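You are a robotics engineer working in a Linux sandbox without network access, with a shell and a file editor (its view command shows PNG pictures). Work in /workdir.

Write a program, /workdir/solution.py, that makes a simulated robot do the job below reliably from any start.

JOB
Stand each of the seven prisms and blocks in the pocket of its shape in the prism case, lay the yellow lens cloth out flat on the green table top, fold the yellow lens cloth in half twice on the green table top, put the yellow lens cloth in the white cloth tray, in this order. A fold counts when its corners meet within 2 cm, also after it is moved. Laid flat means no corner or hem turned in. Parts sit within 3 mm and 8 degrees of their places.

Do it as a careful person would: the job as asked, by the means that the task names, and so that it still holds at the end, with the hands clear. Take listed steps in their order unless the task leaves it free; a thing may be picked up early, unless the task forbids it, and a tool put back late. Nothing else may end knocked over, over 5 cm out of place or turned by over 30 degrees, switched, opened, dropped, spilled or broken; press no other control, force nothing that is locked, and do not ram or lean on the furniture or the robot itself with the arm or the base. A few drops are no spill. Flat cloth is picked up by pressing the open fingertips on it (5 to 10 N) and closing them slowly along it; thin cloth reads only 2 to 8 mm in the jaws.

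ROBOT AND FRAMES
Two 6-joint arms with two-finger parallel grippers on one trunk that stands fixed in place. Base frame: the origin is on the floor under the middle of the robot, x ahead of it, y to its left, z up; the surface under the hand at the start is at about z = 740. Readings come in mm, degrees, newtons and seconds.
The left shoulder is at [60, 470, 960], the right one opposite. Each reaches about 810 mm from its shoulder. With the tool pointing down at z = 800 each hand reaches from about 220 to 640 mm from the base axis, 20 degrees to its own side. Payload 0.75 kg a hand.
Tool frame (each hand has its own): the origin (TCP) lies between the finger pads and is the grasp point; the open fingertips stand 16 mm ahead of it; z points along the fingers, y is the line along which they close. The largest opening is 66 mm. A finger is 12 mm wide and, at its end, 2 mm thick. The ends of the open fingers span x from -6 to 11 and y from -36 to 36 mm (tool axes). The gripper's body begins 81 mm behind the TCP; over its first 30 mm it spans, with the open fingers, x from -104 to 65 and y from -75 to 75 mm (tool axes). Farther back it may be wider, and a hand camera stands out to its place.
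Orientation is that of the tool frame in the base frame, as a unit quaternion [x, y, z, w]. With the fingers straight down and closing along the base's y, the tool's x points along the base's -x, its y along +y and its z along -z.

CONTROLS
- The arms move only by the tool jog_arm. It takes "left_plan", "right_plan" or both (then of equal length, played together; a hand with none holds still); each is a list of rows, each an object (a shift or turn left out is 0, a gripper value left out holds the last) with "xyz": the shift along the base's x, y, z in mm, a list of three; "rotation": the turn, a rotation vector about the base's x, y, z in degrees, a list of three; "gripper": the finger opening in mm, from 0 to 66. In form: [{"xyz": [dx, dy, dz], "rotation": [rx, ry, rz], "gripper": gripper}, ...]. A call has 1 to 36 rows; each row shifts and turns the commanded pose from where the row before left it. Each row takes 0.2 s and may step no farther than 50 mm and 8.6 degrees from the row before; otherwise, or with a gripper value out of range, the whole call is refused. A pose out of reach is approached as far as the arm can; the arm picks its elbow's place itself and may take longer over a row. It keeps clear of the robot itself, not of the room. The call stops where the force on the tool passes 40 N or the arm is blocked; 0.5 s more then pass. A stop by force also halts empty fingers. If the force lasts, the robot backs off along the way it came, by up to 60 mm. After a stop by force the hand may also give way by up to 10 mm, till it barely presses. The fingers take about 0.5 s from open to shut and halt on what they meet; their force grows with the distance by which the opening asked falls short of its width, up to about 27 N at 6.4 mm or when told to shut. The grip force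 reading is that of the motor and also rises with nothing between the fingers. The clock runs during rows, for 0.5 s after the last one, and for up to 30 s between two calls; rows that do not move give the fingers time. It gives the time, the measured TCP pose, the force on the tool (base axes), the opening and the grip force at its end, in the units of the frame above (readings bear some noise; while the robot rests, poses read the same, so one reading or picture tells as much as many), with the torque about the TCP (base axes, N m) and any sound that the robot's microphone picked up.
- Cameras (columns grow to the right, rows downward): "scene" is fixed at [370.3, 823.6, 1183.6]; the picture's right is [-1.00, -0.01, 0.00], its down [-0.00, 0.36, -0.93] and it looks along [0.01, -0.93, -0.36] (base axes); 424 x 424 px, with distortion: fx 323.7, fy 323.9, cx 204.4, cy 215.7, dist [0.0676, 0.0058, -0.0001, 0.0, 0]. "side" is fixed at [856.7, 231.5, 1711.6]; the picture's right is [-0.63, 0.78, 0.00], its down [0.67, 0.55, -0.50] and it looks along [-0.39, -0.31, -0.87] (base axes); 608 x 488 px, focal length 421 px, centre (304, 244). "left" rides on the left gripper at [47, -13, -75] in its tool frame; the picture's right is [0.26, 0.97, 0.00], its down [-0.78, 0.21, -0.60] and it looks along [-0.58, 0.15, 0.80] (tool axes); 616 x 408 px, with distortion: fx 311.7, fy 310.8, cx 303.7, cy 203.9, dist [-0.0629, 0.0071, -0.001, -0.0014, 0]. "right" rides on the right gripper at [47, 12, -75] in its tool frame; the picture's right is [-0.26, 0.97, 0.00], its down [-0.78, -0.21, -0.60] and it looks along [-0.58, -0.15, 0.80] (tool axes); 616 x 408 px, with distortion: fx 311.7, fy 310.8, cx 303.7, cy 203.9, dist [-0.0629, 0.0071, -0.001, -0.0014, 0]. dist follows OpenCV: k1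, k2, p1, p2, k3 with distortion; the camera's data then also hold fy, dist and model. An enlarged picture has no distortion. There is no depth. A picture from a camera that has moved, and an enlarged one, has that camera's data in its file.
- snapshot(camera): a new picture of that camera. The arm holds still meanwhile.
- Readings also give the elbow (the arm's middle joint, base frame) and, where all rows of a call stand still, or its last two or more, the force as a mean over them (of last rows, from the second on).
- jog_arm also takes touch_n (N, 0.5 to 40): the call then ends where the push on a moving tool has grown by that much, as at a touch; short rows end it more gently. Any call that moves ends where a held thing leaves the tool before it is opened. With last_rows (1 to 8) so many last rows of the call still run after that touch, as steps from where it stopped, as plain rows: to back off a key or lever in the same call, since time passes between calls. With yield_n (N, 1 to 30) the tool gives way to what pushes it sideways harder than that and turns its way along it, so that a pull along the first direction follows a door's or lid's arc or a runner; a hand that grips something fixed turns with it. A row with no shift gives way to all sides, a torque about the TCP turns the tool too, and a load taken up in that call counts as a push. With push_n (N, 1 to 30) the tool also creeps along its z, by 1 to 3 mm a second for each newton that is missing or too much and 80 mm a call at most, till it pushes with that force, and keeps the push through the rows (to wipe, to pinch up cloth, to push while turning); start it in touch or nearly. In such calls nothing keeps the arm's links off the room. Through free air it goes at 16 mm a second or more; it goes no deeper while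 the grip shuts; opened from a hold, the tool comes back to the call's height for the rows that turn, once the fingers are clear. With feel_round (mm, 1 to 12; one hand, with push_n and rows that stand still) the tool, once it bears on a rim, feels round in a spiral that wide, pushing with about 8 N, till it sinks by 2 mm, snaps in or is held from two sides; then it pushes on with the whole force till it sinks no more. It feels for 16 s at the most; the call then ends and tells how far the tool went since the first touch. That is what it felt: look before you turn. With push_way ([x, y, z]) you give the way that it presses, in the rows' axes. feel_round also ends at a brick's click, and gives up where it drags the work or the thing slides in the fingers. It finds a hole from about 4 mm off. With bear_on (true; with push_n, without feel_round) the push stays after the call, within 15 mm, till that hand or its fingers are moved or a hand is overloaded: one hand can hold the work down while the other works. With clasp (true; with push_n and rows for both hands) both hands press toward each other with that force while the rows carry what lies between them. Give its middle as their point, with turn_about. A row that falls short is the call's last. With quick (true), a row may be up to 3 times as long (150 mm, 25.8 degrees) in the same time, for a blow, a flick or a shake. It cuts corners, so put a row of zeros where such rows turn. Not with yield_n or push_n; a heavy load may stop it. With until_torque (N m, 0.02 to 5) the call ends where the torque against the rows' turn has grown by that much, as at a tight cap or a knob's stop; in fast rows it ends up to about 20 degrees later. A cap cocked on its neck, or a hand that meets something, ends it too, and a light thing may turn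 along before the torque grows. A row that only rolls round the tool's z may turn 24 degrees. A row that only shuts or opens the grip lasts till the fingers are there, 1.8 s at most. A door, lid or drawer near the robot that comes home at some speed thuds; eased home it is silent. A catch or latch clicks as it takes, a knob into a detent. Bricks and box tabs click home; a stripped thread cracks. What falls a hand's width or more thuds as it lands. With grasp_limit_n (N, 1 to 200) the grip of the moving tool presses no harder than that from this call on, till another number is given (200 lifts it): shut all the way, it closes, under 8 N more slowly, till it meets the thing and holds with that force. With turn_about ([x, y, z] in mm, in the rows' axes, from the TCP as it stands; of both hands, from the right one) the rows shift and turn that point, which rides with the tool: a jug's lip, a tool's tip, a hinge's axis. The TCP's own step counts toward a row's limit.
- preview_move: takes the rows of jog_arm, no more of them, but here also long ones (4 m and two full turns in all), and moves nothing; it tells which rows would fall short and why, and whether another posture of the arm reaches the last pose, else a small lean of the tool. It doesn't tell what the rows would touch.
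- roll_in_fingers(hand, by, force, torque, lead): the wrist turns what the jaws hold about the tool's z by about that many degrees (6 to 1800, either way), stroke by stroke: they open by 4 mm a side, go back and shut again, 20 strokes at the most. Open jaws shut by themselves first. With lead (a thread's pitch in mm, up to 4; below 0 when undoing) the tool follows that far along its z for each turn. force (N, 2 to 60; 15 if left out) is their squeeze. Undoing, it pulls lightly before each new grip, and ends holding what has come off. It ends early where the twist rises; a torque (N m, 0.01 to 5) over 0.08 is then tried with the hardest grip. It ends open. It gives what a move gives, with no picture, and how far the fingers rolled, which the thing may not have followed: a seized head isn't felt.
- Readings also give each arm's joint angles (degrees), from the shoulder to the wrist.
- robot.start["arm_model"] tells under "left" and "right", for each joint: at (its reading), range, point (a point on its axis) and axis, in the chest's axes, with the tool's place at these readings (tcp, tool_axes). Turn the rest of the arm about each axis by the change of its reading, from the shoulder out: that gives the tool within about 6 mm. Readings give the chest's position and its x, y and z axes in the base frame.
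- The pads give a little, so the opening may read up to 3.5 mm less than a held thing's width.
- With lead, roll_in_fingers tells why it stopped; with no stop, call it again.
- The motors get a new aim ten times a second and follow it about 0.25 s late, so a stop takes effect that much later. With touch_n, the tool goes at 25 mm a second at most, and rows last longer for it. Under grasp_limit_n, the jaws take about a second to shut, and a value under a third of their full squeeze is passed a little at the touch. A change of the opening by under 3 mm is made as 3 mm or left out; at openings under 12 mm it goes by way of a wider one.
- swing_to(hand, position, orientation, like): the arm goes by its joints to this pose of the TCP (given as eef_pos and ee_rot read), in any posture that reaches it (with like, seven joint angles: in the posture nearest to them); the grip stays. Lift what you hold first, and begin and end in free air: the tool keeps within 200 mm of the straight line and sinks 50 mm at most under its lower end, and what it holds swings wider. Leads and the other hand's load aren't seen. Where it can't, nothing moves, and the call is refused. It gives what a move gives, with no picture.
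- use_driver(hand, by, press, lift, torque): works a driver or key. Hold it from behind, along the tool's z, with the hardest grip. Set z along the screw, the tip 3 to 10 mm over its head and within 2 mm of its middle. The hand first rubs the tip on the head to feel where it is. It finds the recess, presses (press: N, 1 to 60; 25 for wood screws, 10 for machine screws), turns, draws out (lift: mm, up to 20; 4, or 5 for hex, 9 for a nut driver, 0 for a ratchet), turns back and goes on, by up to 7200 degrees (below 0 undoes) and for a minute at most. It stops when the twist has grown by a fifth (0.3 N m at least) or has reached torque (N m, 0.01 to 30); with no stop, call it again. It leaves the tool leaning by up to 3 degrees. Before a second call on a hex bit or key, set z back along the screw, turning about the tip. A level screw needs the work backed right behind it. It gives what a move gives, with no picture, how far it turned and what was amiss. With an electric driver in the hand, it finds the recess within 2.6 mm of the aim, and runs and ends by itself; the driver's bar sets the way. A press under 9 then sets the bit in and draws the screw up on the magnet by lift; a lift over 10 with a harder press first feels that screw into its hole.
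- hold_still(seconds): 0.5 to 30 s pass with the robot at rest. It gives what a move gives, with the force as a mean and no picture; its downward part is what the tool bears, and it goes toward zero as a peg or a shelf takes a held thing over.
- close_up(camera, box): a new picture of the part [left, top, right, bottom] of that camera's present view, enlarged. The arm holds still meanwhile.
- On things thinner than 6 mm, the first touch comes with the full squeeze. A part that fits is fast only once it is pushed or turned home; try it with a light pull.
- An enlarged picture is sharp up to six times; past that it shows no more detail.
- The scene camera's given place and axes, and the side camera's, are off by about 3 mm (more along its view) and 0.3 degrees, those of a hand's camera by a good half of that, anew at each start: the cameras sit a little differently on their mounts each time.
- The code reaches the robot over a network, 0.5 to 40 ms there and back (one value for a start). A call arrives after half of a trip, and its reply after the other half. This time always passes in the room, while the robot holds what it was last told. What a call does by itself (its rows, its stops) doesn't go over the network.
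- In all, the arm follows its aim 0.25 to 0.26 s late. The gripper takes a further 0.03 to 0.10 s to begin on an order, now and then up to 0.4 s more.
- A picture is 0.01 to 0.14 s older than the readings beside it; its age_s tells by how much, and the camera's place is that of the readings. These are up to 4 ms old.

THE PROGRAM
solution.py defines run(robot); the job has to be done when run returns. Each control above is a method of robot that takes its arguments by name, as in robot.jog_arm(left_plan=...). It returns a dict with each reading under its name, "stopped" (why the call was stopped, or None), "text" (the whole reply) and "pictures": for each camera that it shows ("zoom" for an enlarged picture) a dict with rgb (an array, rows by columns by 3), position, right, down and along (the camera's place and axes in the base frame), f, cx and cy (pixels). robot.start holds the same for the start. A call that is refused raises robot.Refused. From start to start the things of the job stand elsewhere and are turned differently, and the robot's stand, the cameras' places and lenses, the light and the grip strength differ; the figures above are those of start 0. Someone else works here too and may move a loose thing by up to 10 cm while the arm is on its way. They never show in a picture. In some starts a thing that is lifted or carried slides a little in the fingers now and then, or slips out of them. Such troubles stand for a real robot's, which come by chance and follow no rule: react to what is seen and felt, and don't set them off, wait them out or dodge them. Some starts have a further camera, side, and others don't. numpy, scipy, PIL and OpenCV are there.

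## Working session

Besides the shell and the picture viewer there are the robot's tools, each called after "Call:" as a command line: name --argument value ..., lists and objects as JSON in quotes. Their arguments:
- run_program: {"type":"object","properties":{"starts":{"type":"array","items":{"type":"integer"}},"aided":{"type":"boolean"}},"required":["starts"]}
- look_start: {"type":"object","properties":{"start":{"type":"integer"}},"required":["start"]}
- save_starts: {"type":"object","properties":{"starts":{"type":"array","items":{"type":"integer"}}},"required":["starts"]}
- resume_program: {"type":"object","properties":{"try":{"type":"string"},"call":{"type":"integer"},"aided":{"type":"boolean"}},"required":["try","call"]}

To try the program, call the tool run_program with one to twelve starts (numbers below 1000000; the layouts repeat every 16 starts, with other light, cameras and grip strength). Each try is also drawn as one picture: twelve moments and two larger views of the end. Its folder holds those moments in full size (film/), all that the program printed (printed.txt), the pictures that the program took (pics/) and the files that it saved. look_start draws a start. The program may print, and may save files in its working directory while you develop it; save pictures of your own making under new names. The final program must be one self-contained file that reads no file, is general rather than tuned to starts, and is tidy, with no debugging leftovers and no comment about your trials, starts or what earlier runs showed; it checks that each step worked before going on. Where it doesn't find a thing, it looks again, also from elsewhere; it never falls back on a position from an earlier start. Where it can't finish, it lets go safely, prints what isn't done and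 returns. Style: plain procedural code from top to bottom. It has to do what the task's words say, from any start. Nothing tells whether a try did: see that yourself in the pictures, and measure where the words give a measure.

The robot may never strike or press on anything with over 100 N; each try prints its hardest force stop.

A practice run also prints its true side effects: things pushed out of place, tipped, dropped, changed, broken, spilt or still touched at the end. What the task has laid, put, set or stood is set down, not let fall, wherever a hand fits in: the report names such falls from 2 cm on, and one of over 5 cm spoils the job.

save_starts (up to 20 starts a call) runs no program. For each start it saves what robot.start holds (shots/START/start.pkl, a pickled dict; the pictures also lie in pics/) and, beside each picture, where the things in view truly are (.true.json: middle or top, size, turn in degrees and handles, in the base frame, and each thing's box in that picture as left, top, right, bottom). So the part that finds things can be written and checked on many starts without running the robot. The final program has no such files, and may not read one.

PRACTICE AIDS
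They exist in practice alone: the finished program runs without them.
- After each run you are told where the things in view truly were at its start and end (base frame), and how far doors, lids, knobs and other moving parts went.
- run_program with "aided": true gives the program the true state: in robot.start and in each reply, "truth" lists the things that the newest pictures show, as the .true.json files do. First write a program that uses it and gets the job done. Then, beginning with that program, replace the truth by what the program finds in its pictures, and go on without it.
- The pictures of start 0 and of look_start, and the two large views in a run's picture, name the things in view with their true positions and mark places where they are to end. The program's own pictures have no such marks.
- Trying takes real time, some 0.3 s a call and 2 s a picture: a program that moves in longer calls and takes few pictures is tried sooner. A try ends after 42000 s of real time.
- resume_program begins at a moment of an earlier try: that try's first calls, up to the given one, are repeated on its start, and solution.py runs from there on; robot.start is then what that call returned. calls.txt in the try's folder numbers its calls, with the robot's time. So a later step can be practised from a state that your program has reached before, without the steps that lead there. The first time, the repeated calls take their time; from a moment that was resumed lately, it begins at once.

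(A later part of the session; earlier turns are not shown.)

```bash
cd /workdir && ls && wc -l src/*.py && cat src/87_folds.py
```

```text
__pycache__
dev
pics
runs
shots
solution.py
src
src_old
src_v10
src_v11
src_v2
src_v3
src_v4
src_v5
src_v6
src_v7
src_v8_ridge
src_v9
start0
v
   206 src/10_arm.py
   192 src/20_move.py
   133 src/30_see.py
   171 src/40_case.py
    76 src/45_calibrate.py
   221 src/50_prisms.py
   500 src/60_handle.py
   264 src/70_cloth.py
   358 src/80_fold.py
   204 src/82_stroke.py
   128 src/85_spread.py
   205 src/87_folds.py
   154 src/88_job.py
    74 src/90_start.py
  2886 total


# ---------------------------------------------------------------- folding the cloth

# The way of a corner that is folded over: its advance and its height, as shares of the whole distance.
ARCH = [(0.03, 0.09), (0.14, 0.2), (0.32, 0.31), (0.52, 0.35), (0.7, 0.31), (0.83, 0.215), (0.915, 0.135), (0.97, 0.07),
        (1.01, 0.0)]
# How far beside its target a corner of one ply or two is set. This shares out what the outer layer loses on its
# way round the second crease.
ALLOWANCE = {1: (-2.0, 4.0, 0.0), 2: (4.0, 1.0, 0.0)}


def see_quadrangle():
    """The cloth's outline and its quadrangle, seen from above; two times None if there is none."""
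    outline = see_cloth()
    return outline, None if outline is None else quadrangle(outline, 0.0)


def measures(quad, outline, depth, length):
    """Tells whether the cloth is a rectangle of about this depth, ahead of the robot, and this length."""
    excess = sides_of(quad) - [depth, length, depth, length]
    stray = shape_of(outline, [{"at": corner} for corner in quad])[1]
    log("MEASURES", sides_of(quad).round(), round(stray))
    return excess.min() > -22.0 and excess.max() < 18.0 and stray < 18.0


def convey(ways, speed=14.0):
    """Lead hands that hold the cloth through poses, going on where a wrinkle gives in the jaws. Tells whether they
    got through with it."""
    for _ in range(3):
        through = move(ways, speed)
        if through or not all(map(has_cloth, ways)):
            break
        ways = {hand: way[-1:] for hand, way in ways.items()}
    return through and all(map(has_cloth, ways))


def bite_of(way):
    """Where the fingertips hold the cloth, in the frame of the pinched corner."""
    return apply(inverse(frame_of(way["corner"])), way.get("touch", pinch_point(way["corner"], 25.0)))


def arch(way):
    """Poses that carry a pinched corner over and set it on its target. On the way the hand tilts outward and changes
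    its lean."""
    corner, target, (tilt, lean), bite = way["corner"], way["target"], way["turn"], bite_of(way)
    off = closing_way(corner, way["yaw"]) - corner["inward"]
    first, last = apply(frame_of(corner), bite), apply(frame_of(target), bite * [1, -1, 1]) + ALLOWANCE[corner["plies"]]
    spin, poses = wrap(target["inward"] - corner["inward"] + 180.0) - 2 * off, []
    for t, (x, z) in zip(np.linspace(0.0, 1.0, len(ARCH)), ARCH):
        R = turn(2, t * spin) @ way["pose"][1] @ turn(1, t * (way["lean"] - lean))
        R = to_matrix(t * t * tilt * bearing(target["inward"] - off - 90.0)) @ R
        poses.append((first + x * (last - first) + (z * np.linalg.norm(last - first) + 8.0 + 6.0 * abs(R[2, 0])) * UP - R @ TIP, R))
    return poses


def corner_stances(hand, corner, facing):
    """Stances for pinching a corner along its bisector, at best with the camera looking toward the heading `facing`."""
    return pinch_stances(hand, corner, lambda yaw: 0.5 * abs(closing_way(corner, yaw) - corner["inward"])
                         + 25.0 * (abs(wrap(yaw - facing)) > 90.0))


def landing(hand, way):
    """A stance on a corner, with the best way for the hand to set that corner on its target; None if there is none."""
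    turns, points = itertools.product((30, 15, 0), (0, 15, 30, 40, 47)), things()
    for cost, tilt, lean in sorted((0.2 * abs(lean - way["lean"]) - 0.3 * tilt, tilt, lean) for tilt, lean in turns):
        poses = arch(dict(way, turn=(tilt, lean)))
        if apply(poses[-1], BODY_CORNERS)[:, 2].min() > TABLE_Z + 14.0 and clearance(poses[-1], 24.0, points) > 8.0:
            away = shifted(poses[-1], 20.0 * UP - 18.0 * bearing(way["target"]["inward"]))
            track = straight_track(hand, poses + [away], way["q"], 1)
            if track is not None:
                return dict(way, cost=way["cost"] + cost + min(effort(hand, poses[-1])[1], 60.0), turn=(tilt, lean),
                            end={"q": track[-2], "pose": poses[-1], "gape": 24.0})
    return None


def folding_stances(near, far):
    """Stances of both hands on the near corners from which they can set them on the far ones; None if there are none."""
    options = {}
    for hand in HANDS:
        ways = (landing(hand, dict(way, target=far[hand]))
                for way in corner_stances(hand, near[hand], 90.0 * ACROSS[hand])[:12])
        options[hand] = sorted(filter(None, ways), key=lambda way: way["cost"])
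    return next((ways for ways in joint_stances(options) if apart({hand: way["end"] for hand, way in ways.items()}) > 15.0), None)


def leave_corners(corners):
    """Open the fingers on corners that have been set down, and lift them off outward, clear of the layers below."""
    move({hand: [shifted(tool(hand), 8.0 * abs(tool(hand)[1][2, 1]) * UP)] for hand in corners}, 2.0)
    set_grips({hand: 16.0 for hand in corners}, 3)
    ways = {}
    for hand, corner in corners.items():
        pose, out = tool(hand), -bearing(corner["inward"])
        options = [[shifted(pose, shift) for shift in (6.0 * UP + 0.6 * far * out, 20.0 * UP + far * out, 40.0 * UP + far * out - 15.0 * pose[1][:, 2])]
                   for far in (18.0, 9.0, 0.0, -9.0)]
        ways[hand] = next((way for way in options if straight_track(hand, way) is not None), options[-1])
    move(ways, 6.0)


def left_lying(hand, way):
    """Raise a pinched corner and look under it. Gives the corner of a layer that has stayed on the table, or None."""
    aside = 28.0 * bearing(way["corner"]["inward"]) - (4.0 + 0.7 * way["lean"]) * bearing(way["yaw"])
    convey({hand: [shifted(tool(hand), 48.0 * UP + aside)]}, 10.0)
    probe("under", [hand])
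    return find_tip(hand, way["corner"], 38.0)


def take_all_layers(chosen, attempt):
    """Pinch the cloth at these stances. Where the right hand misses a layer, it lays what it has got on that layer's
    corner, and the hands let go. Tells whether they hold all layers."""
    if not pinch(chosen, attempt):
        return False
    pose, corner = tool("right"), chosen["right"]["corner"]
    lying = left_lying("right", chosen["right"])
    log("  lying", lying and apply(inverse(frame_of(corner)), lifted(lying["at"], TABLE_Z)).round())
    rel("under", {"right": corner})
    if lying is None:
        return True
    convey({"right": [shifted(pose, lifted(lying["at"] - corner["at"], z)) for z in (20.0, 7.0)]}, 8.0)
    release(chosen)
    tread({"right": lying})
    return False


def take_aim(hand, way):
    """The way of a held corner, with its target where the hand's camera shows it."""
    seen = find_tip(hand, way["target"], 40.0, 3.0 * way["corner"]["plies"] - 1.0)
    log("  aim", hand, seen and (seen["at"] - way["target"]["at"]).round(), seen and seen["plain"])
    return seen and seen["plain"] and landing(hand, dict(way, target=seen)) or way


def fold_over(corners, plies, attempt):
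    """Lay the cloth's near corners on its far ones. Tells whether the hands got through."""
    near = {hand: dict(corner, plies=plies) for hand, corner in zip(HANDS, corners[1:3])}
    chosen = folding_stances(near, dict(zip(HANDS, corners[0::3])))
    log(" fold", chosen and {h[0]: (round(w["yaw"]), w["lean"], w["turn"], round(w["cost"])) for h, w in chosen.items()})
    if chosen is None or not (pinch(chosen) if plies == 1 else take_all_layers(chosen, attempt)):
        return False
    if not convey({hand: arch(way)[:6] for hand, way in chosen.items()}):
        return False
    chosen = {hand: take_aim(hand, way) for hand, way in chosen.items()}
    if not convey({hand: arch(way)[6:] for hand, way in chosen.items()}, 10.0):
        return False
    settle({hand: arch(way)[-1] for hand, way in chosen.items()}, 1.5, 2)
    far = {hand: way["target"] for hand, way in chosen.items()}
    leave_corners(far)
    rel("let go", far)
    if plies == 2:
        smooth(far["right"])
    world["cloth"] = lifted(np.mean([corner["at"] for corner in far.values()], axis=0) - [CLOTH_SIDE / 4, 0.0], TABLE_Z)
    return True


def corner_spread(corner):
    """How far apart the layers' tips lie at a corner of the folded cloth, as the right hand's camera shows them from
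    low down and from higher up."""
    step_aside(["left"])
    spreads, middle = [], pinch_point(corner, 18.0) + 5.0 * UP
    handy = np.sign(wrap(heading(middle - world["right"]["shoulder"]) - corner["inward"]))
    for side, distance in ((40.0, 120.0), (5.0, 45.0)):
        options = [(middle + 35.0 * UP - back * bearing(sight), sight + 10.0, lean, 2.0 * abs(off) + abs(back + 1.5 * lean - distance))
                   for back, off, lean in itertools.product((110, 90, 72, 56), (0, -12, 12, 24, 36), (-15, 0, 15, 30))
                   for sight in [corner["inward"] + handy * (side + off)]]
        ways = [way for way in stances("right", options, 66.0) if way["pose"][0][0] > 205.0]
        if ways and swing("right", ways[0]["q"], TABLE_Z + 45.0, grip=66.0):
            view = look("right", box_corners(middle, [36, 36, 5]))
            tips = np.cross(layer_tips(view, corner), unit(middle - view["pose"][0]))
            spreads.append(pdist(tips).max(initial=0.0))
            probe("spread", (side, corner, len(tips), spreads[-1:]))
    return max(spreads, default=0.0)


def towing_turns(points, out):
    """By how much a packet has turned at each point of the way along which its corner, pointing along `out`, is towed."""
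    tail, headings = points[0] - 90.0 * bearing(out), []
    for point in points:
        headings.append(heading(point - tail))
        tail = point - 90.0 * bearing(headings[-1])
    return np.unwrap(wrap(np.array(headings) - out), period=360.0)


def stow(quad, attempt):
    """Pinch the packet at its closed corner, where all layers are joined, and tow it over the rim into the tray.
    Tells whether the hand got through."""
    corner = dict(corner_of(quad, quad, 1), plies=2)
    round_turn = pinch_point(corner, 33.0) + [[0, 0, 12], [-40, 0, 14], [-80, -30, 14], [-105, -80, 14], [-112, -140, 14]]
    over_rim = apply(world["tray"], [[-75, 185, 14], [-75, 155, 48], [-75, 100, 54], [-68, 22, 50], [-45, -38, 44],
                                     [0, -60, 36], [44, -61, 26], [44, -61, 10]])
    points = np.concatenate([round_turn, over_rim])
    turns = towing_turns(points, corner["inward"] + 180.0)
    ways = [way for way in pinch_stances("right", corner, lambda yaw: 0.5 * abs(wrap(yaw + 110.0))) if way["q"][5] > 0.0]
    step_aside(["left"])
    log(" stow", ways and (round(ways[0]["yaw"]), ways[0]["lean"], round(ways[0]["cost"])), turns.round())
    if not ways or not pinch({"right": ways[0]}, attempt):
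        return False
    yaws = ways[0]["yaw"] + 0.96 * turns
    world["cloth"] = world["tray"][0]
    for part in (slice(0, 2), slice(2, 6), slice(6, 9), slice(9, 12), slice(12, None)):
        if not lead({"right": points[part]}, {"right": yaws[part]}, 12.0):
            return False
        probe("down", [])
        result("tow")
    release(["right"])
    probe("let go", ["right"])
    return True
```

```bash
cd /workdir && cat src/88_job.py src/90_start.py && cat dev/e87.py dev/e86.py dev/ov.sh
```

```text
def see_tray():
    """Find the tray anew, where it was or elsewhere. Tells whether it was found."""
    views = []
    for spot in (world["tray"][0], (420, -250), (420, -500), (420, 30)):
        views += watch(spot)
        found = find_tray(views)
        if found:
            world["tray"] = found
            return True
    return False


def shift_tray(travel):
    """Push the tray along the table and look where it has got to."""
    step_aside(["left"])
    push_tray(travel)
    world["tray"] = shifted(world["tray"], travel)
    see_tray()
    log("tray", world["tray"][0], heading(world["tray"][1][:, 0]))


def restore_tray():
    """Push the tray back to where it stood. Tells whether it stands there."""
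    see_tray()
    for _ in range(3):
        travel = world["tray's home"] - world["tray"][0]
        if abs(travel[1]) > 15.0:
            shift_tray(travel)
    return np.linalg.norm(world["tray's home"] - world["tray"][0]) < 45.0


def clear_place():
    """Push the tray aside and choose a place for the flat cloth. Tells whether the tray was found."""
    views = watch((420, -350)) + watch((420, 30))
    cloth, green, seen = chart(views)
    world.update(tray=find_tray(views), cloth=MAP[cloth].mean(axis=0) if cloth.any() else np.array([580.0, -300.0, TABLE_Z]))
    if world["tray"] is None:
        world["tray"] = np.array([420.0, -400.0, TABLE_Z]), np.eye(3)
        if not see_tray():
            return False
    vacated = region_of(rectangle(world["tray"], TRAY_SIDE + 50.0, TRAY_SIDE + 50.0))
    room = depth_in(ndimage.binary_closing(green | cloth | vacated | ~seen, np.ones((3, 3))))
    on_table = (green | cloth)[150:450, :70].sum(axis=0) > 0.3 * seen[150:450, :70].sum(axis=0)
    world.update({"place": choose_place(room), "edge": MAP[0, :70, 0][~on_table].max(initial=150.0) + 3.0, "tray's home": world["tray"][0]})
    log("edge", world["edge"])
    log("place", world["place"][0], heading(world["place"][1][:, 0]), "tray", world["tray"][0], heading(world["tray"][1][:, 0]))
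    make_room()
    return True


def make_room():
    """Push the tray to the right of the cloth's place, if it does not stand there."""
    border = world["place"][0][1] - CLOTH_SIDE / 2 - 155.0
    for _ in range(3):
        x, excess = world["tray"][0][0], rectangle(world["tray"], TRAY_SIDE, TRAY_SIDE)[:, 1].max() - border
        if excess > 12.0:
            shift_tray(np.array([np.clip(x, 370.0, 420.0) - x, -excess, 0.0]))


def bring(goal, width):
    """Slide the cloth to a point, square to the robot and with its long sides pointing ahead. Gives its quadrangle there,
    or None if it has not got its full depth and this width then."""
    for attempt in range(5):
        outline, quad = see_quadrangle()
        if outline is None:
            return None
        here, (depth, across, _, _) = pose_of(quad), sides_of(quad)
        there, off = (goal, turn(2, -90.0 * (across > 1.3 * depth))), here[0] - goal
        near = -15.0 < off[0] < 22.0 and abs(off[1]) < 24.0 and reach_to("left", quad[0]) < 706.0
        if attempt == 4 or (near and gap(here, there)[1] < 9.0):
            break
        if width == CLOTH_SIDE:
            draw(here, there)
        else:
            spots, halfway = np.outer([1, -1], (-40.0, 90.0) if across > depth else (0.0, 52.0)), blend(here, there, 0.5)
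            if not slide(here, there, spots) and slide(here, halfway, spots):
                slide(halfway, there, spots)
    return quad if measures(quad, outline, CLOTH_SIDE, width) else None


def fold(goal, plies):
    """Fold the cloth in half at a point of the table. Tells whether it has half its depth then."""
    for attempt in range(4):
        quad = bring(goal, CLOTH_SIDE / plies)
        result("brought")
        checkpoint("brought%d" % plies)
        if quad is None:
            return False
        if fold_over([corner_of(quad, quad, k) for k in range(4)], plies, attempt):
            break
        if any(map(has_cloth, HANDS)):
            return False
    outline, quad = see_quadrangle()
    return outline is not None and measures(quad, outline, CLOTH_SIDE / 2, CLOTH_SIDE / plies)


def second_fold(within):
    """Turn the cloth that is folded once, smooth its open corners and, if they meet within a distance, fold it again.
    Tells whether that worked."""
    goal = np.array([400.0, min(world["place"][0][1] + 70.0, -100.0), TABLE_Z])
    quad = bring(goal, CLOTH_SIDE / 2)
    if quad is None:
        return False
    for k in (2, 3):
        smooth(corner_of(quad, quad, k))
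    checkpoint("smooth strip")
    return corners_meet((3, 2), CLOTH_SIDE, within) and fold(goal, 2)


def corners_meet(open_ones, depth, within):
    """Tells whether the folded cloth has this depth, and its layers' tips meet within a distance at the first of its
    open corners. Of four layers, the uppermost must not hide all others."""
    outline, quad = see_quadrangle()
    result({(3,): "fold2", (1,): "stowed", (3, 2): "strip"}[open_ones])
    if outline is None or not measures(quad, outline, depth, CLOTH_SIDE / 2):
        return False
    corners = [dict(corner_of(outline, quad, k), doubt=k) for k in open_ones]
    met = 1.8 * (depth < CLOTH_SIDE) <= corner_spread(corners[0]) <= within
    world["open corners"] = [] if met else corners
    return met


def stow_packet():
    """Put the folded cloth in the tray. Tells whether it is seen to lie within the rim."""
    see_tray()
    make_room()
    for attempt in range(2):
        outline, quad = see_quadrangle()
        if outline is None or not measures(quad, outline, CLOTH_SIDE / 2, CLOTH_SIDE / 2):
            break
        if stow(quad, attempt):
            outline = see_cloth() if see_tray() else None
            log("  in tray", map_at(depth_in(tray_region()), outline).min())
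            return outline is not None and map_at(depth_in(tray_region()), outline).min() > -10.0
        if has_cloth("right"):
            break
    return False


def fold_and_stow(within):
    """One go at the cloth, from whatever state it is in, with its corners to meet within a distance. Gives the number
    of steps that are done: laying it flat, folding it and putting it in the tray."""
    if not spread_cloth():
        return 0
    result("flat")
    checkpoint("flat")
    if not (fold(world["place"][0], 1) and second_fold(within + 3.0) and corners_meet((3,), CLOTH_SIDE / 2, within + 2.0)):
        return 1
    checkpoint("packet")
    if not stow_packet():
        return 2
    return 3 if corners_meet((1,), CLOTH_SIDE / 2, within) else 1


# ---------------------------------------------------------------- the job

TIME_ALLOWED = 8000.0


def wake_up(robot):
    start = robot.start
    world.update(robot=robot, sightings=[], stay=0, case=None, loose={}, seated={}, missed=[],
                 lenses={camera: as_view(picture) for camera, picture in start["pictures"].items()})
    for hand in HANDS:
        shoulder = np.array(start["arm_model"][hand]["point"][1]) + [0.0, 0.0, start["chest position"][2]]
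        world[hand] = {"shoulder": shoulder, "calibration": np.zeros(len(CALIBRATION_SPREAD)), "slack": np.zeros(6)}
        world[hand]["q"] = read_joints(hand, start)
        world[hand]["mount"] = compose(inverse(tool(hand)), world["lenses"][hand]["pose"])
    take_readings(start)


def get_ready():
    """Find the case and calibrate both arms on it. Tells whether it was found."""
    if not locate_case():
        return False
    for k, hand in enumerate(HANDS):
        step_aside([HANDS[1 - k]])
        if not calibrate_arm(hand, HANDS[:k + 1]) and locate_case():
            calibrate_arm(hand, HANDS[:k + 1])
    step_aside(["right"])
    return True


def do_cloth(done):
    """Spread, fold and stow the cloth, anew where a step has failed; the check on its corners eases as time goes by."""
    if not clear_place():
        return
    checkpoint("cal")
    for _ in range(25):
        steps = fold_and_stow(16.0 + (world["readings"]["clock"] / 3000.0) ** 3)
        log("OUT", steps)
        done[1:] = [steps > k for k in range(3)]
        put_down(world["place"])
        if steps == 3 or world["readings"]["clock"] > TIME_ALLOWED:
            break
    if not restore_tray():
        print("The cloth tray does not stand where it stood.")


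def clear_hands():
    """Lower what a hand still holds till it touches, let go of it and take both hands up."""
    for hand in HANDS:
        if opening(hand) > 0.8 and world["readings"][hand + "_gripper_force"] > 4.0:
            move({hand: [shifted(tool(hand), (TABLE_Z + 8.0 - tip(hand)[2]) * UP)]}, 5.0, touch_n=15.0)
            release([hand], opening(hand) + 16.0)
        move({hand: [shifted(tool(hand), max(0.0, TABLE_Z + 70.0 - tip(hand)[2]) * UP)]}, 15.0)
    step_aside(HANDS)


def run(robot):
    steps = ("standing all prisms and blocks in their pockets", "laying the cloth out flat",
             "folding the cloth twice with its corners meeting", "putting the cloth in the tray")
    done = [False] * len(steps)
    wake_up(robot)
    try:
        if get_ready():
            checkpoint("ready")
            done[0] = stand_prisms()
            checkpoint("prisms")
            do_cloth(done)
    except robot.Refused as refusal:
        print("The robot refused a move:", refusal)
    finally:
        clear_hands()
    for step in itertools.compress(steps, np.logical_not(done)):
        print("Not done:", step)
LIMIT=1500; TIME_ALLOWED=LIMIT-150
def stand_prisms():
    for n in OUTLINES:
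        if n in TRUTH: world['loose'][n]=(np.array(TRUTH[n]['centre']),np.eye(3))
    return True
# the real job, with logs; then further cycles while time is left
PROBE[0]=False
trace('pick','set_down','move_prism',args=1)
trace('stand_prisms','corners_meet','restore_tray','stow_packet',args=0)
def measures(quad,outline,depth,length):
    r=_meas(quad,outline,depth,length); T=TC(); D=np.sort(np.linalg.norm(T[:,None]-T[None],axis=2),axis=1)
    log('   verdict',r,'true %.0f'%(D[:,1].max() if length>200 or depth>200 else D.max())); return r
def probe(tag,x):
    if tag=='spread':
        side,c,n,s=x; T=TC(); T=T[np.linalg.norm(T[:,:2]-c['at'],axis=1)<120]
        D=np.linalg.norm(T[:,None]-T[None],axis=2).max(initial=0); D2=np.linalg.norm(T[:,None,:2]-T[None,:,:2],axis=2).max(initial=0)
        where='tray' if np.linalg.norm(c['at']-world['tray'][0][:2])<150 else 'packet' if len(T)>2 else 'strip'
        VIEWS[-1]['peek']=('peek '+where,0,int(side),52,c,None); log('SPREAD',where,int(side),'tips',n,'est',np.round(s),'true %.0f/%.0f'%(D,D2))
_sc2=see_cloth
def see_cloth():
    if world['readings']['clock']>LIMIT+100 and world.get('phase')=='spread': raise RuntimeError('time')
    return _sc2()
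_spr=spread_cloth
def spread_cloth():
    world['phase']='spread'; r=_spr(); world['phase']='fold'; return r
_fs=fold_and_stow
def fold_and_stow(within):
    r=_fs(within)
    if r==3:
        log('ACCEPTED'); result('end')
        if world['readings']['clock']<TIME_ALLOWED:
            o,q=see_quadrangle(); world['open corners']=[dict(corner_of(o,q,1),doubt=0.0)]; return 1
    return r
LIMIT=2000; TIME_ALLOWED=LIMIT-300
main=real_run
for d in runs/$1_*; do echo -n "== ${d##*start}: "; grep -E "CHECKPOINT (prisms|flat)|OUT|SPREAD|ACCEPTED|verdict False|in tray|Traceback|restore_tray.*False" $d/out.txt | sed -E 's/^\[[0-9]+ //; s/CHECKPOINT //; s/^[0-9]+s\] SPREAD //; s/ tips [0-9]+ est//; s/ +/ /g' | cut -c1-70 | tr '\n' ';'; echo; done
```

```bash
cd /workdir && cp -r src src_v12 && cat src/85_spread.py src/82_stroke.py
```

```text
# ---------------------------------------------------------------- spreading the cloth

# The record of a lay: the spots that were held, the way in which the cloth trails from them, spots missed since and,
# of a folded cloth, the open corners.
NO_LAY = {"held": [], "out": None, "missed": [], "open": []}


def spot_on(outline, k, doubt):
    """A point of an outline, described like a corner."""
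    ahead, behind = outline[(k + 12) % len(outline)] - outline[k], outline[k - 12] - outline[k]
    angle = (heading(behind) - heading(ahead)) % 360.0
    return {"at": outline[k], "inward": heading(ahead) + angle / 2, "angle": angle, "doubt": doubt}


def likely_corners(outline, last):
    """An outline's corners, with less doubt on those that the last lay makes likely to be the cloth's own."""
    corners, is_open = corners_along(outline), area_of(outline) > 0.72 * CLOTH_SIDE ** 2
    known = [(spot, doubt) for spot, doubt in last["held"] if doubt < 12.0 or is_open]
    if last["out"] is not None:
        known.append((outline[(outline @ last["out"][:2]).argmax()], 0.0))
    for spot, doubt in known:
        near = [corner for corner in corners if np.linalg.norm(corner["at"] - spot[:2]) < 32.0]
        if not near:
            near = [spot_on(outline, np.linalg.norm(outline - spot[:2], axis=1).argmin(), 40.0)]
            corners += near
        corner = min(near, key=lambda corner: corner["doubt"])
        corner["doubt"] = corner["doubt"] + 20.0 if is_open and doubt else 1.0 + 0.2 * min(corner["doubt"], 40.0)
    for corner in corners:
        corner["doubt"] += 25.0 * sum(np.linalg.norm(corner["at"] - spot) < 40.0 for spot in last["missed"])
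    return corners


def pairs_along(outline, corners, spent):
    """Pairs of spots on an outline that may be neighbouring corners of the cloth, with their doubt; the best first."""
    pairs = []
    for first in sorted(corners, key=lambda corner: corner["doubt"])[:4]:
        within = np.linalg.norm(outline - first["at"], axis=1) < 0.85 * CLOTH_SIDE
        for second in corners + [spot_on(outline, k, 50.0) for k in np.flatnonzero(within != np.roll(within, 1))]:
            span = np.linalg.norm(first["at"] - second["at"])
            doubt = first["doubt"] + min(second["doubt"], 50.0) + 0.15 * max(0.0, 275.0 - span) + 1.5 * max(0.0, span - 298.0)
            if spent and all(min(np.linalg.norm(c["at"] - spot[:2]) for spot in spent) < 55.0 for c in (first, second)):
                doubt += 70.0
            if span > 150.0 and first["doubt"] < min(second["doubt"], 35.0):
                pairs.append((doubt, first, second))
    return sorted(pairs, key=lambda pair: pair[0])


def turned_stances(pair):
    """Stances for both hands on a pair of spots that suit them also when these have become the cloth's far corners."""
    line, options = pair[0]["at"] - pair[1]["at"], {}
    for hand, corner, side in zip(HANDS, pair, (0.5, -0.5)):
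        end = world["place"][0] + [CLOTH_SIDE / 2, side * np.linalg.norm(line), 0.0]
        outward, spin = heading(end - world[hand]["shoulder"]), turn_to_front(hand, corner, heading(line))
        options[hand] = pinch_stances(hand, corner, lambda yaw: 0.25 * max(0.0, abs(wrap(yaw - outward) + spin) - 45.0))
    return next((ways for ways in joint_stances(options) if apart_at({hand: ways[hand]["hover"] for hand in HANDS}) > 40.0), None)


def opening_hold(outline, last):
    """The stances from which a crumpled cloth is likeliest to open, of both hands or else of one; None out of reach."""
    corners = last["open"] or likely_corners(outline, last)
    spent, best = [spot for spot, _ in last["held"]], (110.0, None)
    if len(spent) == 1:
        spent.append(outline[(outline @ last["out"][:2]).argmax()])
    for doubt, *pair in pairs_along(outline, corners, spent)[:6]:
        for left, right in (pair, pair[::-1]):
            twist = abs(wrap(heading(left["at"] - right["at"]) - 90.0))
            chosen = twist < 125.0 and doubt < best[0] and turned_stances((left, right))
            if chosen:
                cost = doubt + 0.05 * twist + 0.2 * sum(way["cost"] for way in chosen.values())
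                best = min(best, (cost, chosen), key=lambda option: option[0])
    if best[1] is None:
        for corner, hand in itertools.product(corners, HANDS):
            for way in pinch_stances(hand, corner)[:1]:
                best = min(best, (corner["doubt"] + 0.3 * way["cost"] - 1e3, {hand: way}), key=lambda option: option[0])
    return best[1]


def hang_and_lay(chosen, last):
    """Pinch the cloth at these stances, let it hang and trail it onto its place. Gives a record of that lay."""
    place = world["place"]
    step_aside(hand for hand in HANDS if hand not in chosen)
    if not pinch(chosen, TOP_PINCH if last["open"] else 0):
        return dict(last, open=[], missed=last["missed"] + [way["corner"]["at"] for way in chosen.values()])
    if len(chosen) == 1:
        out = trail_across(*chosen, place)
    else:
        out = bearing(180.0) if lay_down(place[0] + [CLOTH_SIDE / 2 - 8.0, 0.0, 0.0]) else None
    held = [(tip(hand), way["corner"]["doubt"]) for hand, way in chosen.items()]
    put_down(place)
    world["cloth"] = place[0]
    return NO_LAY if out is None else dict(NO_LAY, held=held, out=out)


def turn_longest_hem(outline):
    """Of a cloth with a side hem folded in, turn the longest side to the robot. Tells whether there was such a hem."""
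    corners = four_corners(outline, 0.0)
    (left, near, right, far), stray = shape_of(outline, corners)
    if area_of(outline) < 0.66 * CLOTH_SIDE ** 2 or stray > 35.0 or max(left, right) < max(near, far) + 10.0:
        return False
    swivel(pose_of(np.array([corner["at"] for corner in corners])), 90.0 if left > right else -90.0, 0.2 * (near + far))
    return True


def spread_cloth():
    """Hang the cloth from spots ever nearer to two of its corners till it lies open, and flatten it. Tells whether it
    lies flat."""
    last, slack = dict(NO_LAY, open=world.pop("open corners", [])), 0.0
    for _ in range(20):
        outline = see_cloth()
        world["last"] = last
        checkpoint("w%d" % _)
        corners = open_corners(outline)
        if corners and flatten(corners, slack):
            return True
        if corners:
            outline, last, slack = see_cloth(), NO_LAY, slack + 3.0
        if outline is not None and turn_longest_hem(outline):
            outline, last = see_cloth(), NO_LAY
        chosen = None if outline is None else opening_hold(outline, last)
        log("CHOSE", chosen and {h: (w["corner"]["at"].round().tolist(), round(w["corner"]["doubt"])) for h, w in chosen.items()})
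        if chosen is None:
            return False
        last = hang_and_lay(chosen, last)
        if map_at(tray_region(), outline).any() and see_tray():
            make_room()
    return False


# ---------------------------------------------------------------- sliding and smoothing the cloth

# One step of two fingertips that walk along the cloth, row by row: the hand's tilt, its advance and its opening.
FINGER_STEP = [(8, 0.0, 14), (8, 0.0, 14), (8, 4.5, 23), (8, 4.5, 23), (0, 4.5, 23), (0, 4.5, 23),
               (-8, 4.5, 23), (-8, 4.5, 23), (-8, 9.0, 14), (-8, 9.0, 14), (0, 9.0, 14)]


def lift_off(hands):
    move({hand: [shifted(tool(hand), 40.0 * UP)] for hand in hands}, 10.0)
    if any(map(has_cloth, hands)):
        set_grips({hand: 30.0 for hand in hands})


def rows_through(poses):
    return [{"xyz": (b[0] - a[0]).round(3).tolist(), "rotation": to_rotvec(b[1] @ a[1].T).round(3).tolist()}
            for a, b in zip(poses, poses[1:])]


def rocked(pose, rotvec):
    """A pose turned about its fingertips."""
    R = to_matrix(rotvec) @ pose[1]
    return pose[0] + (pose[1] - R) @ TIP, R


def come_down(chosen):
    """Bring the hands over their stances and set them down gently."""
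    def poses(height):
        return {hand: shifted(way["pose"], height * UP) for hand, way in chosen.items()}

    over = {hand: posture_for(hand, pose, 0.0) for hand, pose in poses(45.0).items()}
    swing_all({hand: q for hand, q in over.items() if q is not None}, TABLE_Z + 45.0, max(way["gape"] for way in chosen.values()))
    settle(poses(10.0), 1.5, 2)
    move({hand: [pose] for hand, pose in poses(0.0).items()}, 4.0)


def riding_stances(hand, frames, yaws, gape):
    """Stances on the origin of the first of some frames, from which a hand can go along with it to the others."""
    ways = stances(hand, [(frames[0][0] + 2.0 * UP, yaw, lean, 2.0 * k)
                          for k, yaw in enumerate(yaws) for lean in (-30, -15, 0, 15, 30, 40, 47)], gape)
    points = things()
    for way in ways:
        way["own"] = compose(inverse(frames[0]), way["pose"])
        for pose in [shifted(way["pose"], 45.0 * UP)] + [shifted(compose(frame, way["own"]), -4.0 * UP) for frame in frames[1:]]:
            way["cost"] += effort(hand, pose)[1] if clearance(pose, gape, points) > 5.0 else np.inf
    return sorted((way for way in ways if way["cost"] < np.inf), key=lambda way: way["cost"])


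def slide(first, last, spots):
    """Slide the cloth from one pose to another, with the fingertips of the left and the right hand on two spots of it.
    Tells whether they reach that far."""
    count = min(int(np.max(np.divide(gap(first, last), (8.0, 3.5)))) + 1, 33)
    spots, frames, options = np.c_[spots, [0.0, 0.0]], {}, {}
    for hand, spot in zip(HANDS, spots):
        taut = 3.0 * unit(spot - spots.mean(axis=0))
        frames[hand] = [compose(blend(first, last, t), (spot + t * taut, np.eye(3))) for t in np.linspace(0.0, 1.0, count + 1)]
        stages = [frames[hand][k] for k in (0, count // 2, count)]
        outward = heading(first[1] @ stages[1][1].T @ (stages[1][0] - world[hand]["shoulder"]))
        options[hand] = riding_stances(hand, stages, outward + 20.0 * np.array([0, -1, 1, -2, 2, -3, 3, -4, 4]), 50.0)
    chosen = next(joint_stances(options), None)
    if chosen is None:
        log("NO SLIDE", first[0], last[0], spots[0], {h: len(w) for h, w in options.items()})
        return False
    come_down(chosen)
    rub({hand: rows_through([compose(frame, way["own"]) for frame in frames[hand]]) for hand, way in chosen.items()}, 2.0)
    probe("slid", [])
    world["cloth"] = last[0]
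    lift_off(HANDS)
    return True


def draw(first, last):
    """Draw the open cloth from one pose to another by its leading part, as pushing would wrinkle it."""
    lead = np.clip(4.0 * (last[0] - first[0]) @ first[1][:, 0], max(-65.0, 235.0 - last[0][0]), 85.0)
    return any(slide(first, last, [(share * lead, 105.0), (share * lead, -105.0)]) for share in (1.0, 0.7, 0.3))


def swivel(first, angle, radius=120.0):
    """Turn the open cloth on its place, in two stages."""
    place, spot = world["place"], radius * bearing(90.0 - angle / 4)[:2]
    return all(slide(pose, (place[0], turn(2, 0.53 * angle)), [spot, -spot]) for pose in (first, place))


def scrape(first):
    """Let the cloth's near hem hang over the table's edge and draw it back, which unrolls what is tucked under there."""
    place = world["place"]
    over = np.array([world["edge"] + CLOTH_SIDE / 2 - 58.0, place[0][1], TABLE_Z]), place[1]
    return draw(first, over) and draw(shifted(over, [8.0, 0.0, 0.0]), shifted(place, [15.0, 0.0, 0.0]))


def outward_stances(hand, corner, depth):
    """Stances at a depth within a corner from which a hand's fingertips can work outward over it; the best first."""
    stages, ways = [(np.array([x, 0.0, 0.0]), turn(1, tilt)) for x, tilt in ((depth, 0), (depth, 8), (depth, -8), (14, 8), (14, -8))], []
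    for off in (0.0, -12.0, 12.0, -24.0, 24.0, -36.0, 36.0):
        frame = frame_of(dict(corner, inward=corner["inward"] + off))
        ways += [dict(way, axes=frame[1].T, cost=way["cost"] + abs(off)) for way in riding_stances(
            hand, [compose(frame, stage) for stage in stages], corner["inward"] + off + np.array([-90.0, 90.0]), 14.0)]
    return sorted(ways, key=lambda way: way["cost"])


def smoothing_stances(corners, depth):
    """Outward stances for as many of the hands as get to their corners."""
    options = {hand: outward_stances(hand, corner, depth) for hand, corner in corners.items()}
    chosen = next((ways for hands in [corners] + [[hand] for hand in corners]
                   for ways in joint_stances({hand: options[hand] for hand in hands})), {})
    log("  smooth", {h: (round(w["yaw"]), w["lean"]) for h, w in chosen.items()})
    step_aside(hand for hand in HANDS if hand not in chosen)
    return chosen


def sweep(corners):
    """Unroll pinched corners: one fingertip of a hand bears on the cloth, and the other sweeps outward just above it."""
    chosen = corners and smoothing_stances(corners, 61.0)
    if not chosen:
        return
    come_down(chosen)
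    gapes, rows = np.r_[14.0, 14.0, np.linspace(14.0, 64.0, 13)], {}
    for hand, way in chosen.items():
        inward, axis, _ = way["axes"]
        tilts = np.minimum(np.degrees(2.0 / gapes), 8.0)
        poses = [shifted(rocked(way["pose"], tilt * axis), (7.0 - gape / 2) * inward) for tilt, gape in zip(tilts, gapes)]
        rows[hand] = [dict(row, gripper=float(gape)) for row, gape in zip(rows_through([way["pose"]] + poses), gapes)]
    rub(rows, 4.0)
    lift_off(chosen)


def tread(corners):
    """Press corners flat: the fingertips of a hand walk outward over each, one stepping on while the other bears."""
    chosen = corners and smoothing_stances(corners, 56.0)
    if not chosen:
        return
    come_down(chosen)
    rows = {}
    for hand, way in chosen.items():
        inward, axis, _ = way["axes"]
        rows[hand] = rows_through([way["pose"]] + [shifted(rocked(way["pose"], tilt * axis), -out * inward) for tilt, out, _ in FINGER_STEP])
        for k in (2, 8):
            rows[hand][k]["gripper"] = FINGER_STEP[k][2]
    for _ in range(2):
        rub({hand: 3 * own for hand, own in rows.items()}, 3.0)
    lift_off(chosen)


def smooth(corner):
    """Sweep a corner of several layers and tread it flat with the right hand, taking aim before either."""
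    for stroke in (sweep, tread):
        for way in smoothing_stances({"right": corner}, 56.0).values():
            over = hover_joints("right", dict(way, point=pinch_point(corner, 15.0)))
            if over is not None and swing_all({"right": over}, TABLE_Z + 45.0):
                corner = find_tip("right", corner, 35.0) or corner
            rel("before " + stroke.__name__, {"right": corner})
            stroke({"right": corner})
    rel("smoothed", {"right": corner})


def open_corners(outline):
    """The corners of a cloth that lies open, though maybe not flat, counter-clockwise from the far left; else None."""
    if outline is None:
        return None
    quad = quadrangle(outline, 0.0)
    if area_of(outline) < 0.87 * CLOTH_SIDE ** 2 or np.abs(sides_of(quad) - 283.0).max() > 32.0:
        return None
    corners = [corner_of(outline, quad, k) for k in range(4)]
    log("OPEN", [(round(c["short"]), round(c["blunt"])) for c in corners], sides_of(quad).round())
    return corners if all(-12.0 < corner["short"] < 36.0 for corner in corners) else None


def doubtful_hems(corners, slack):
    """For the left, near, right and far hem: whether it or one of its corners may be turned in."""
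    blunt = np.array([corner["blunt"] + 0.5 * corner["short"] > 15.0 + slack for corner in corners])
    short = sides_of([corner["at"] for corner in corners]) < CLOTH_SIDE - 13.0 - slack
    return blunt | np.roll(blunt, -1) | np.roll(short, 1) | np.roll(short, -1)


def flatten(corners, slack):
    """Rid the open cloth of turned-in corners and hems. Tells whether it lies flat then.

    All corners are pressed flat; each hem that is still in doubt is turned toward the robot and drawn over the table's edge.
    """
    scraped, rough = np.zeros(4, bool), [(0, 3), (1, 2)]
    for _ in range(16):
        doubtful, pose = doubtful_hems(corners, slack), pose_of(np.array([corner["at"] for corner in corners]))
        due = doubtful & ~scraped
        log("FLATTEN", doubtful * 1, scraped * 1, rough)
        if rough:
            pair = {hand: corners[k] for hand, k in zip(HANDS, rough.pop()) if corners[k]["short"] < 18.0 or scraped[1]}
            sweep({hand: corner for hand, corner in pair.items() if corner["blunt"] + 0.5 * corner["short"] > 15.0})
            tread(pair)
        elif not due.any():
            return not doubtful.any()
        elif due[1]:
            scraped[1], rough = True, [(1, 2)]
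            if not scrape(pose):
                return False
        else:
            way = -1 if due[2] and not due[0] else 1
            scraped = np.roll(scraped, way)
            if not swivel(pose, 90.0 * way):
                return False
        corners = open_corners(see_cloth())
        if corners is None:
            break
    return False
```

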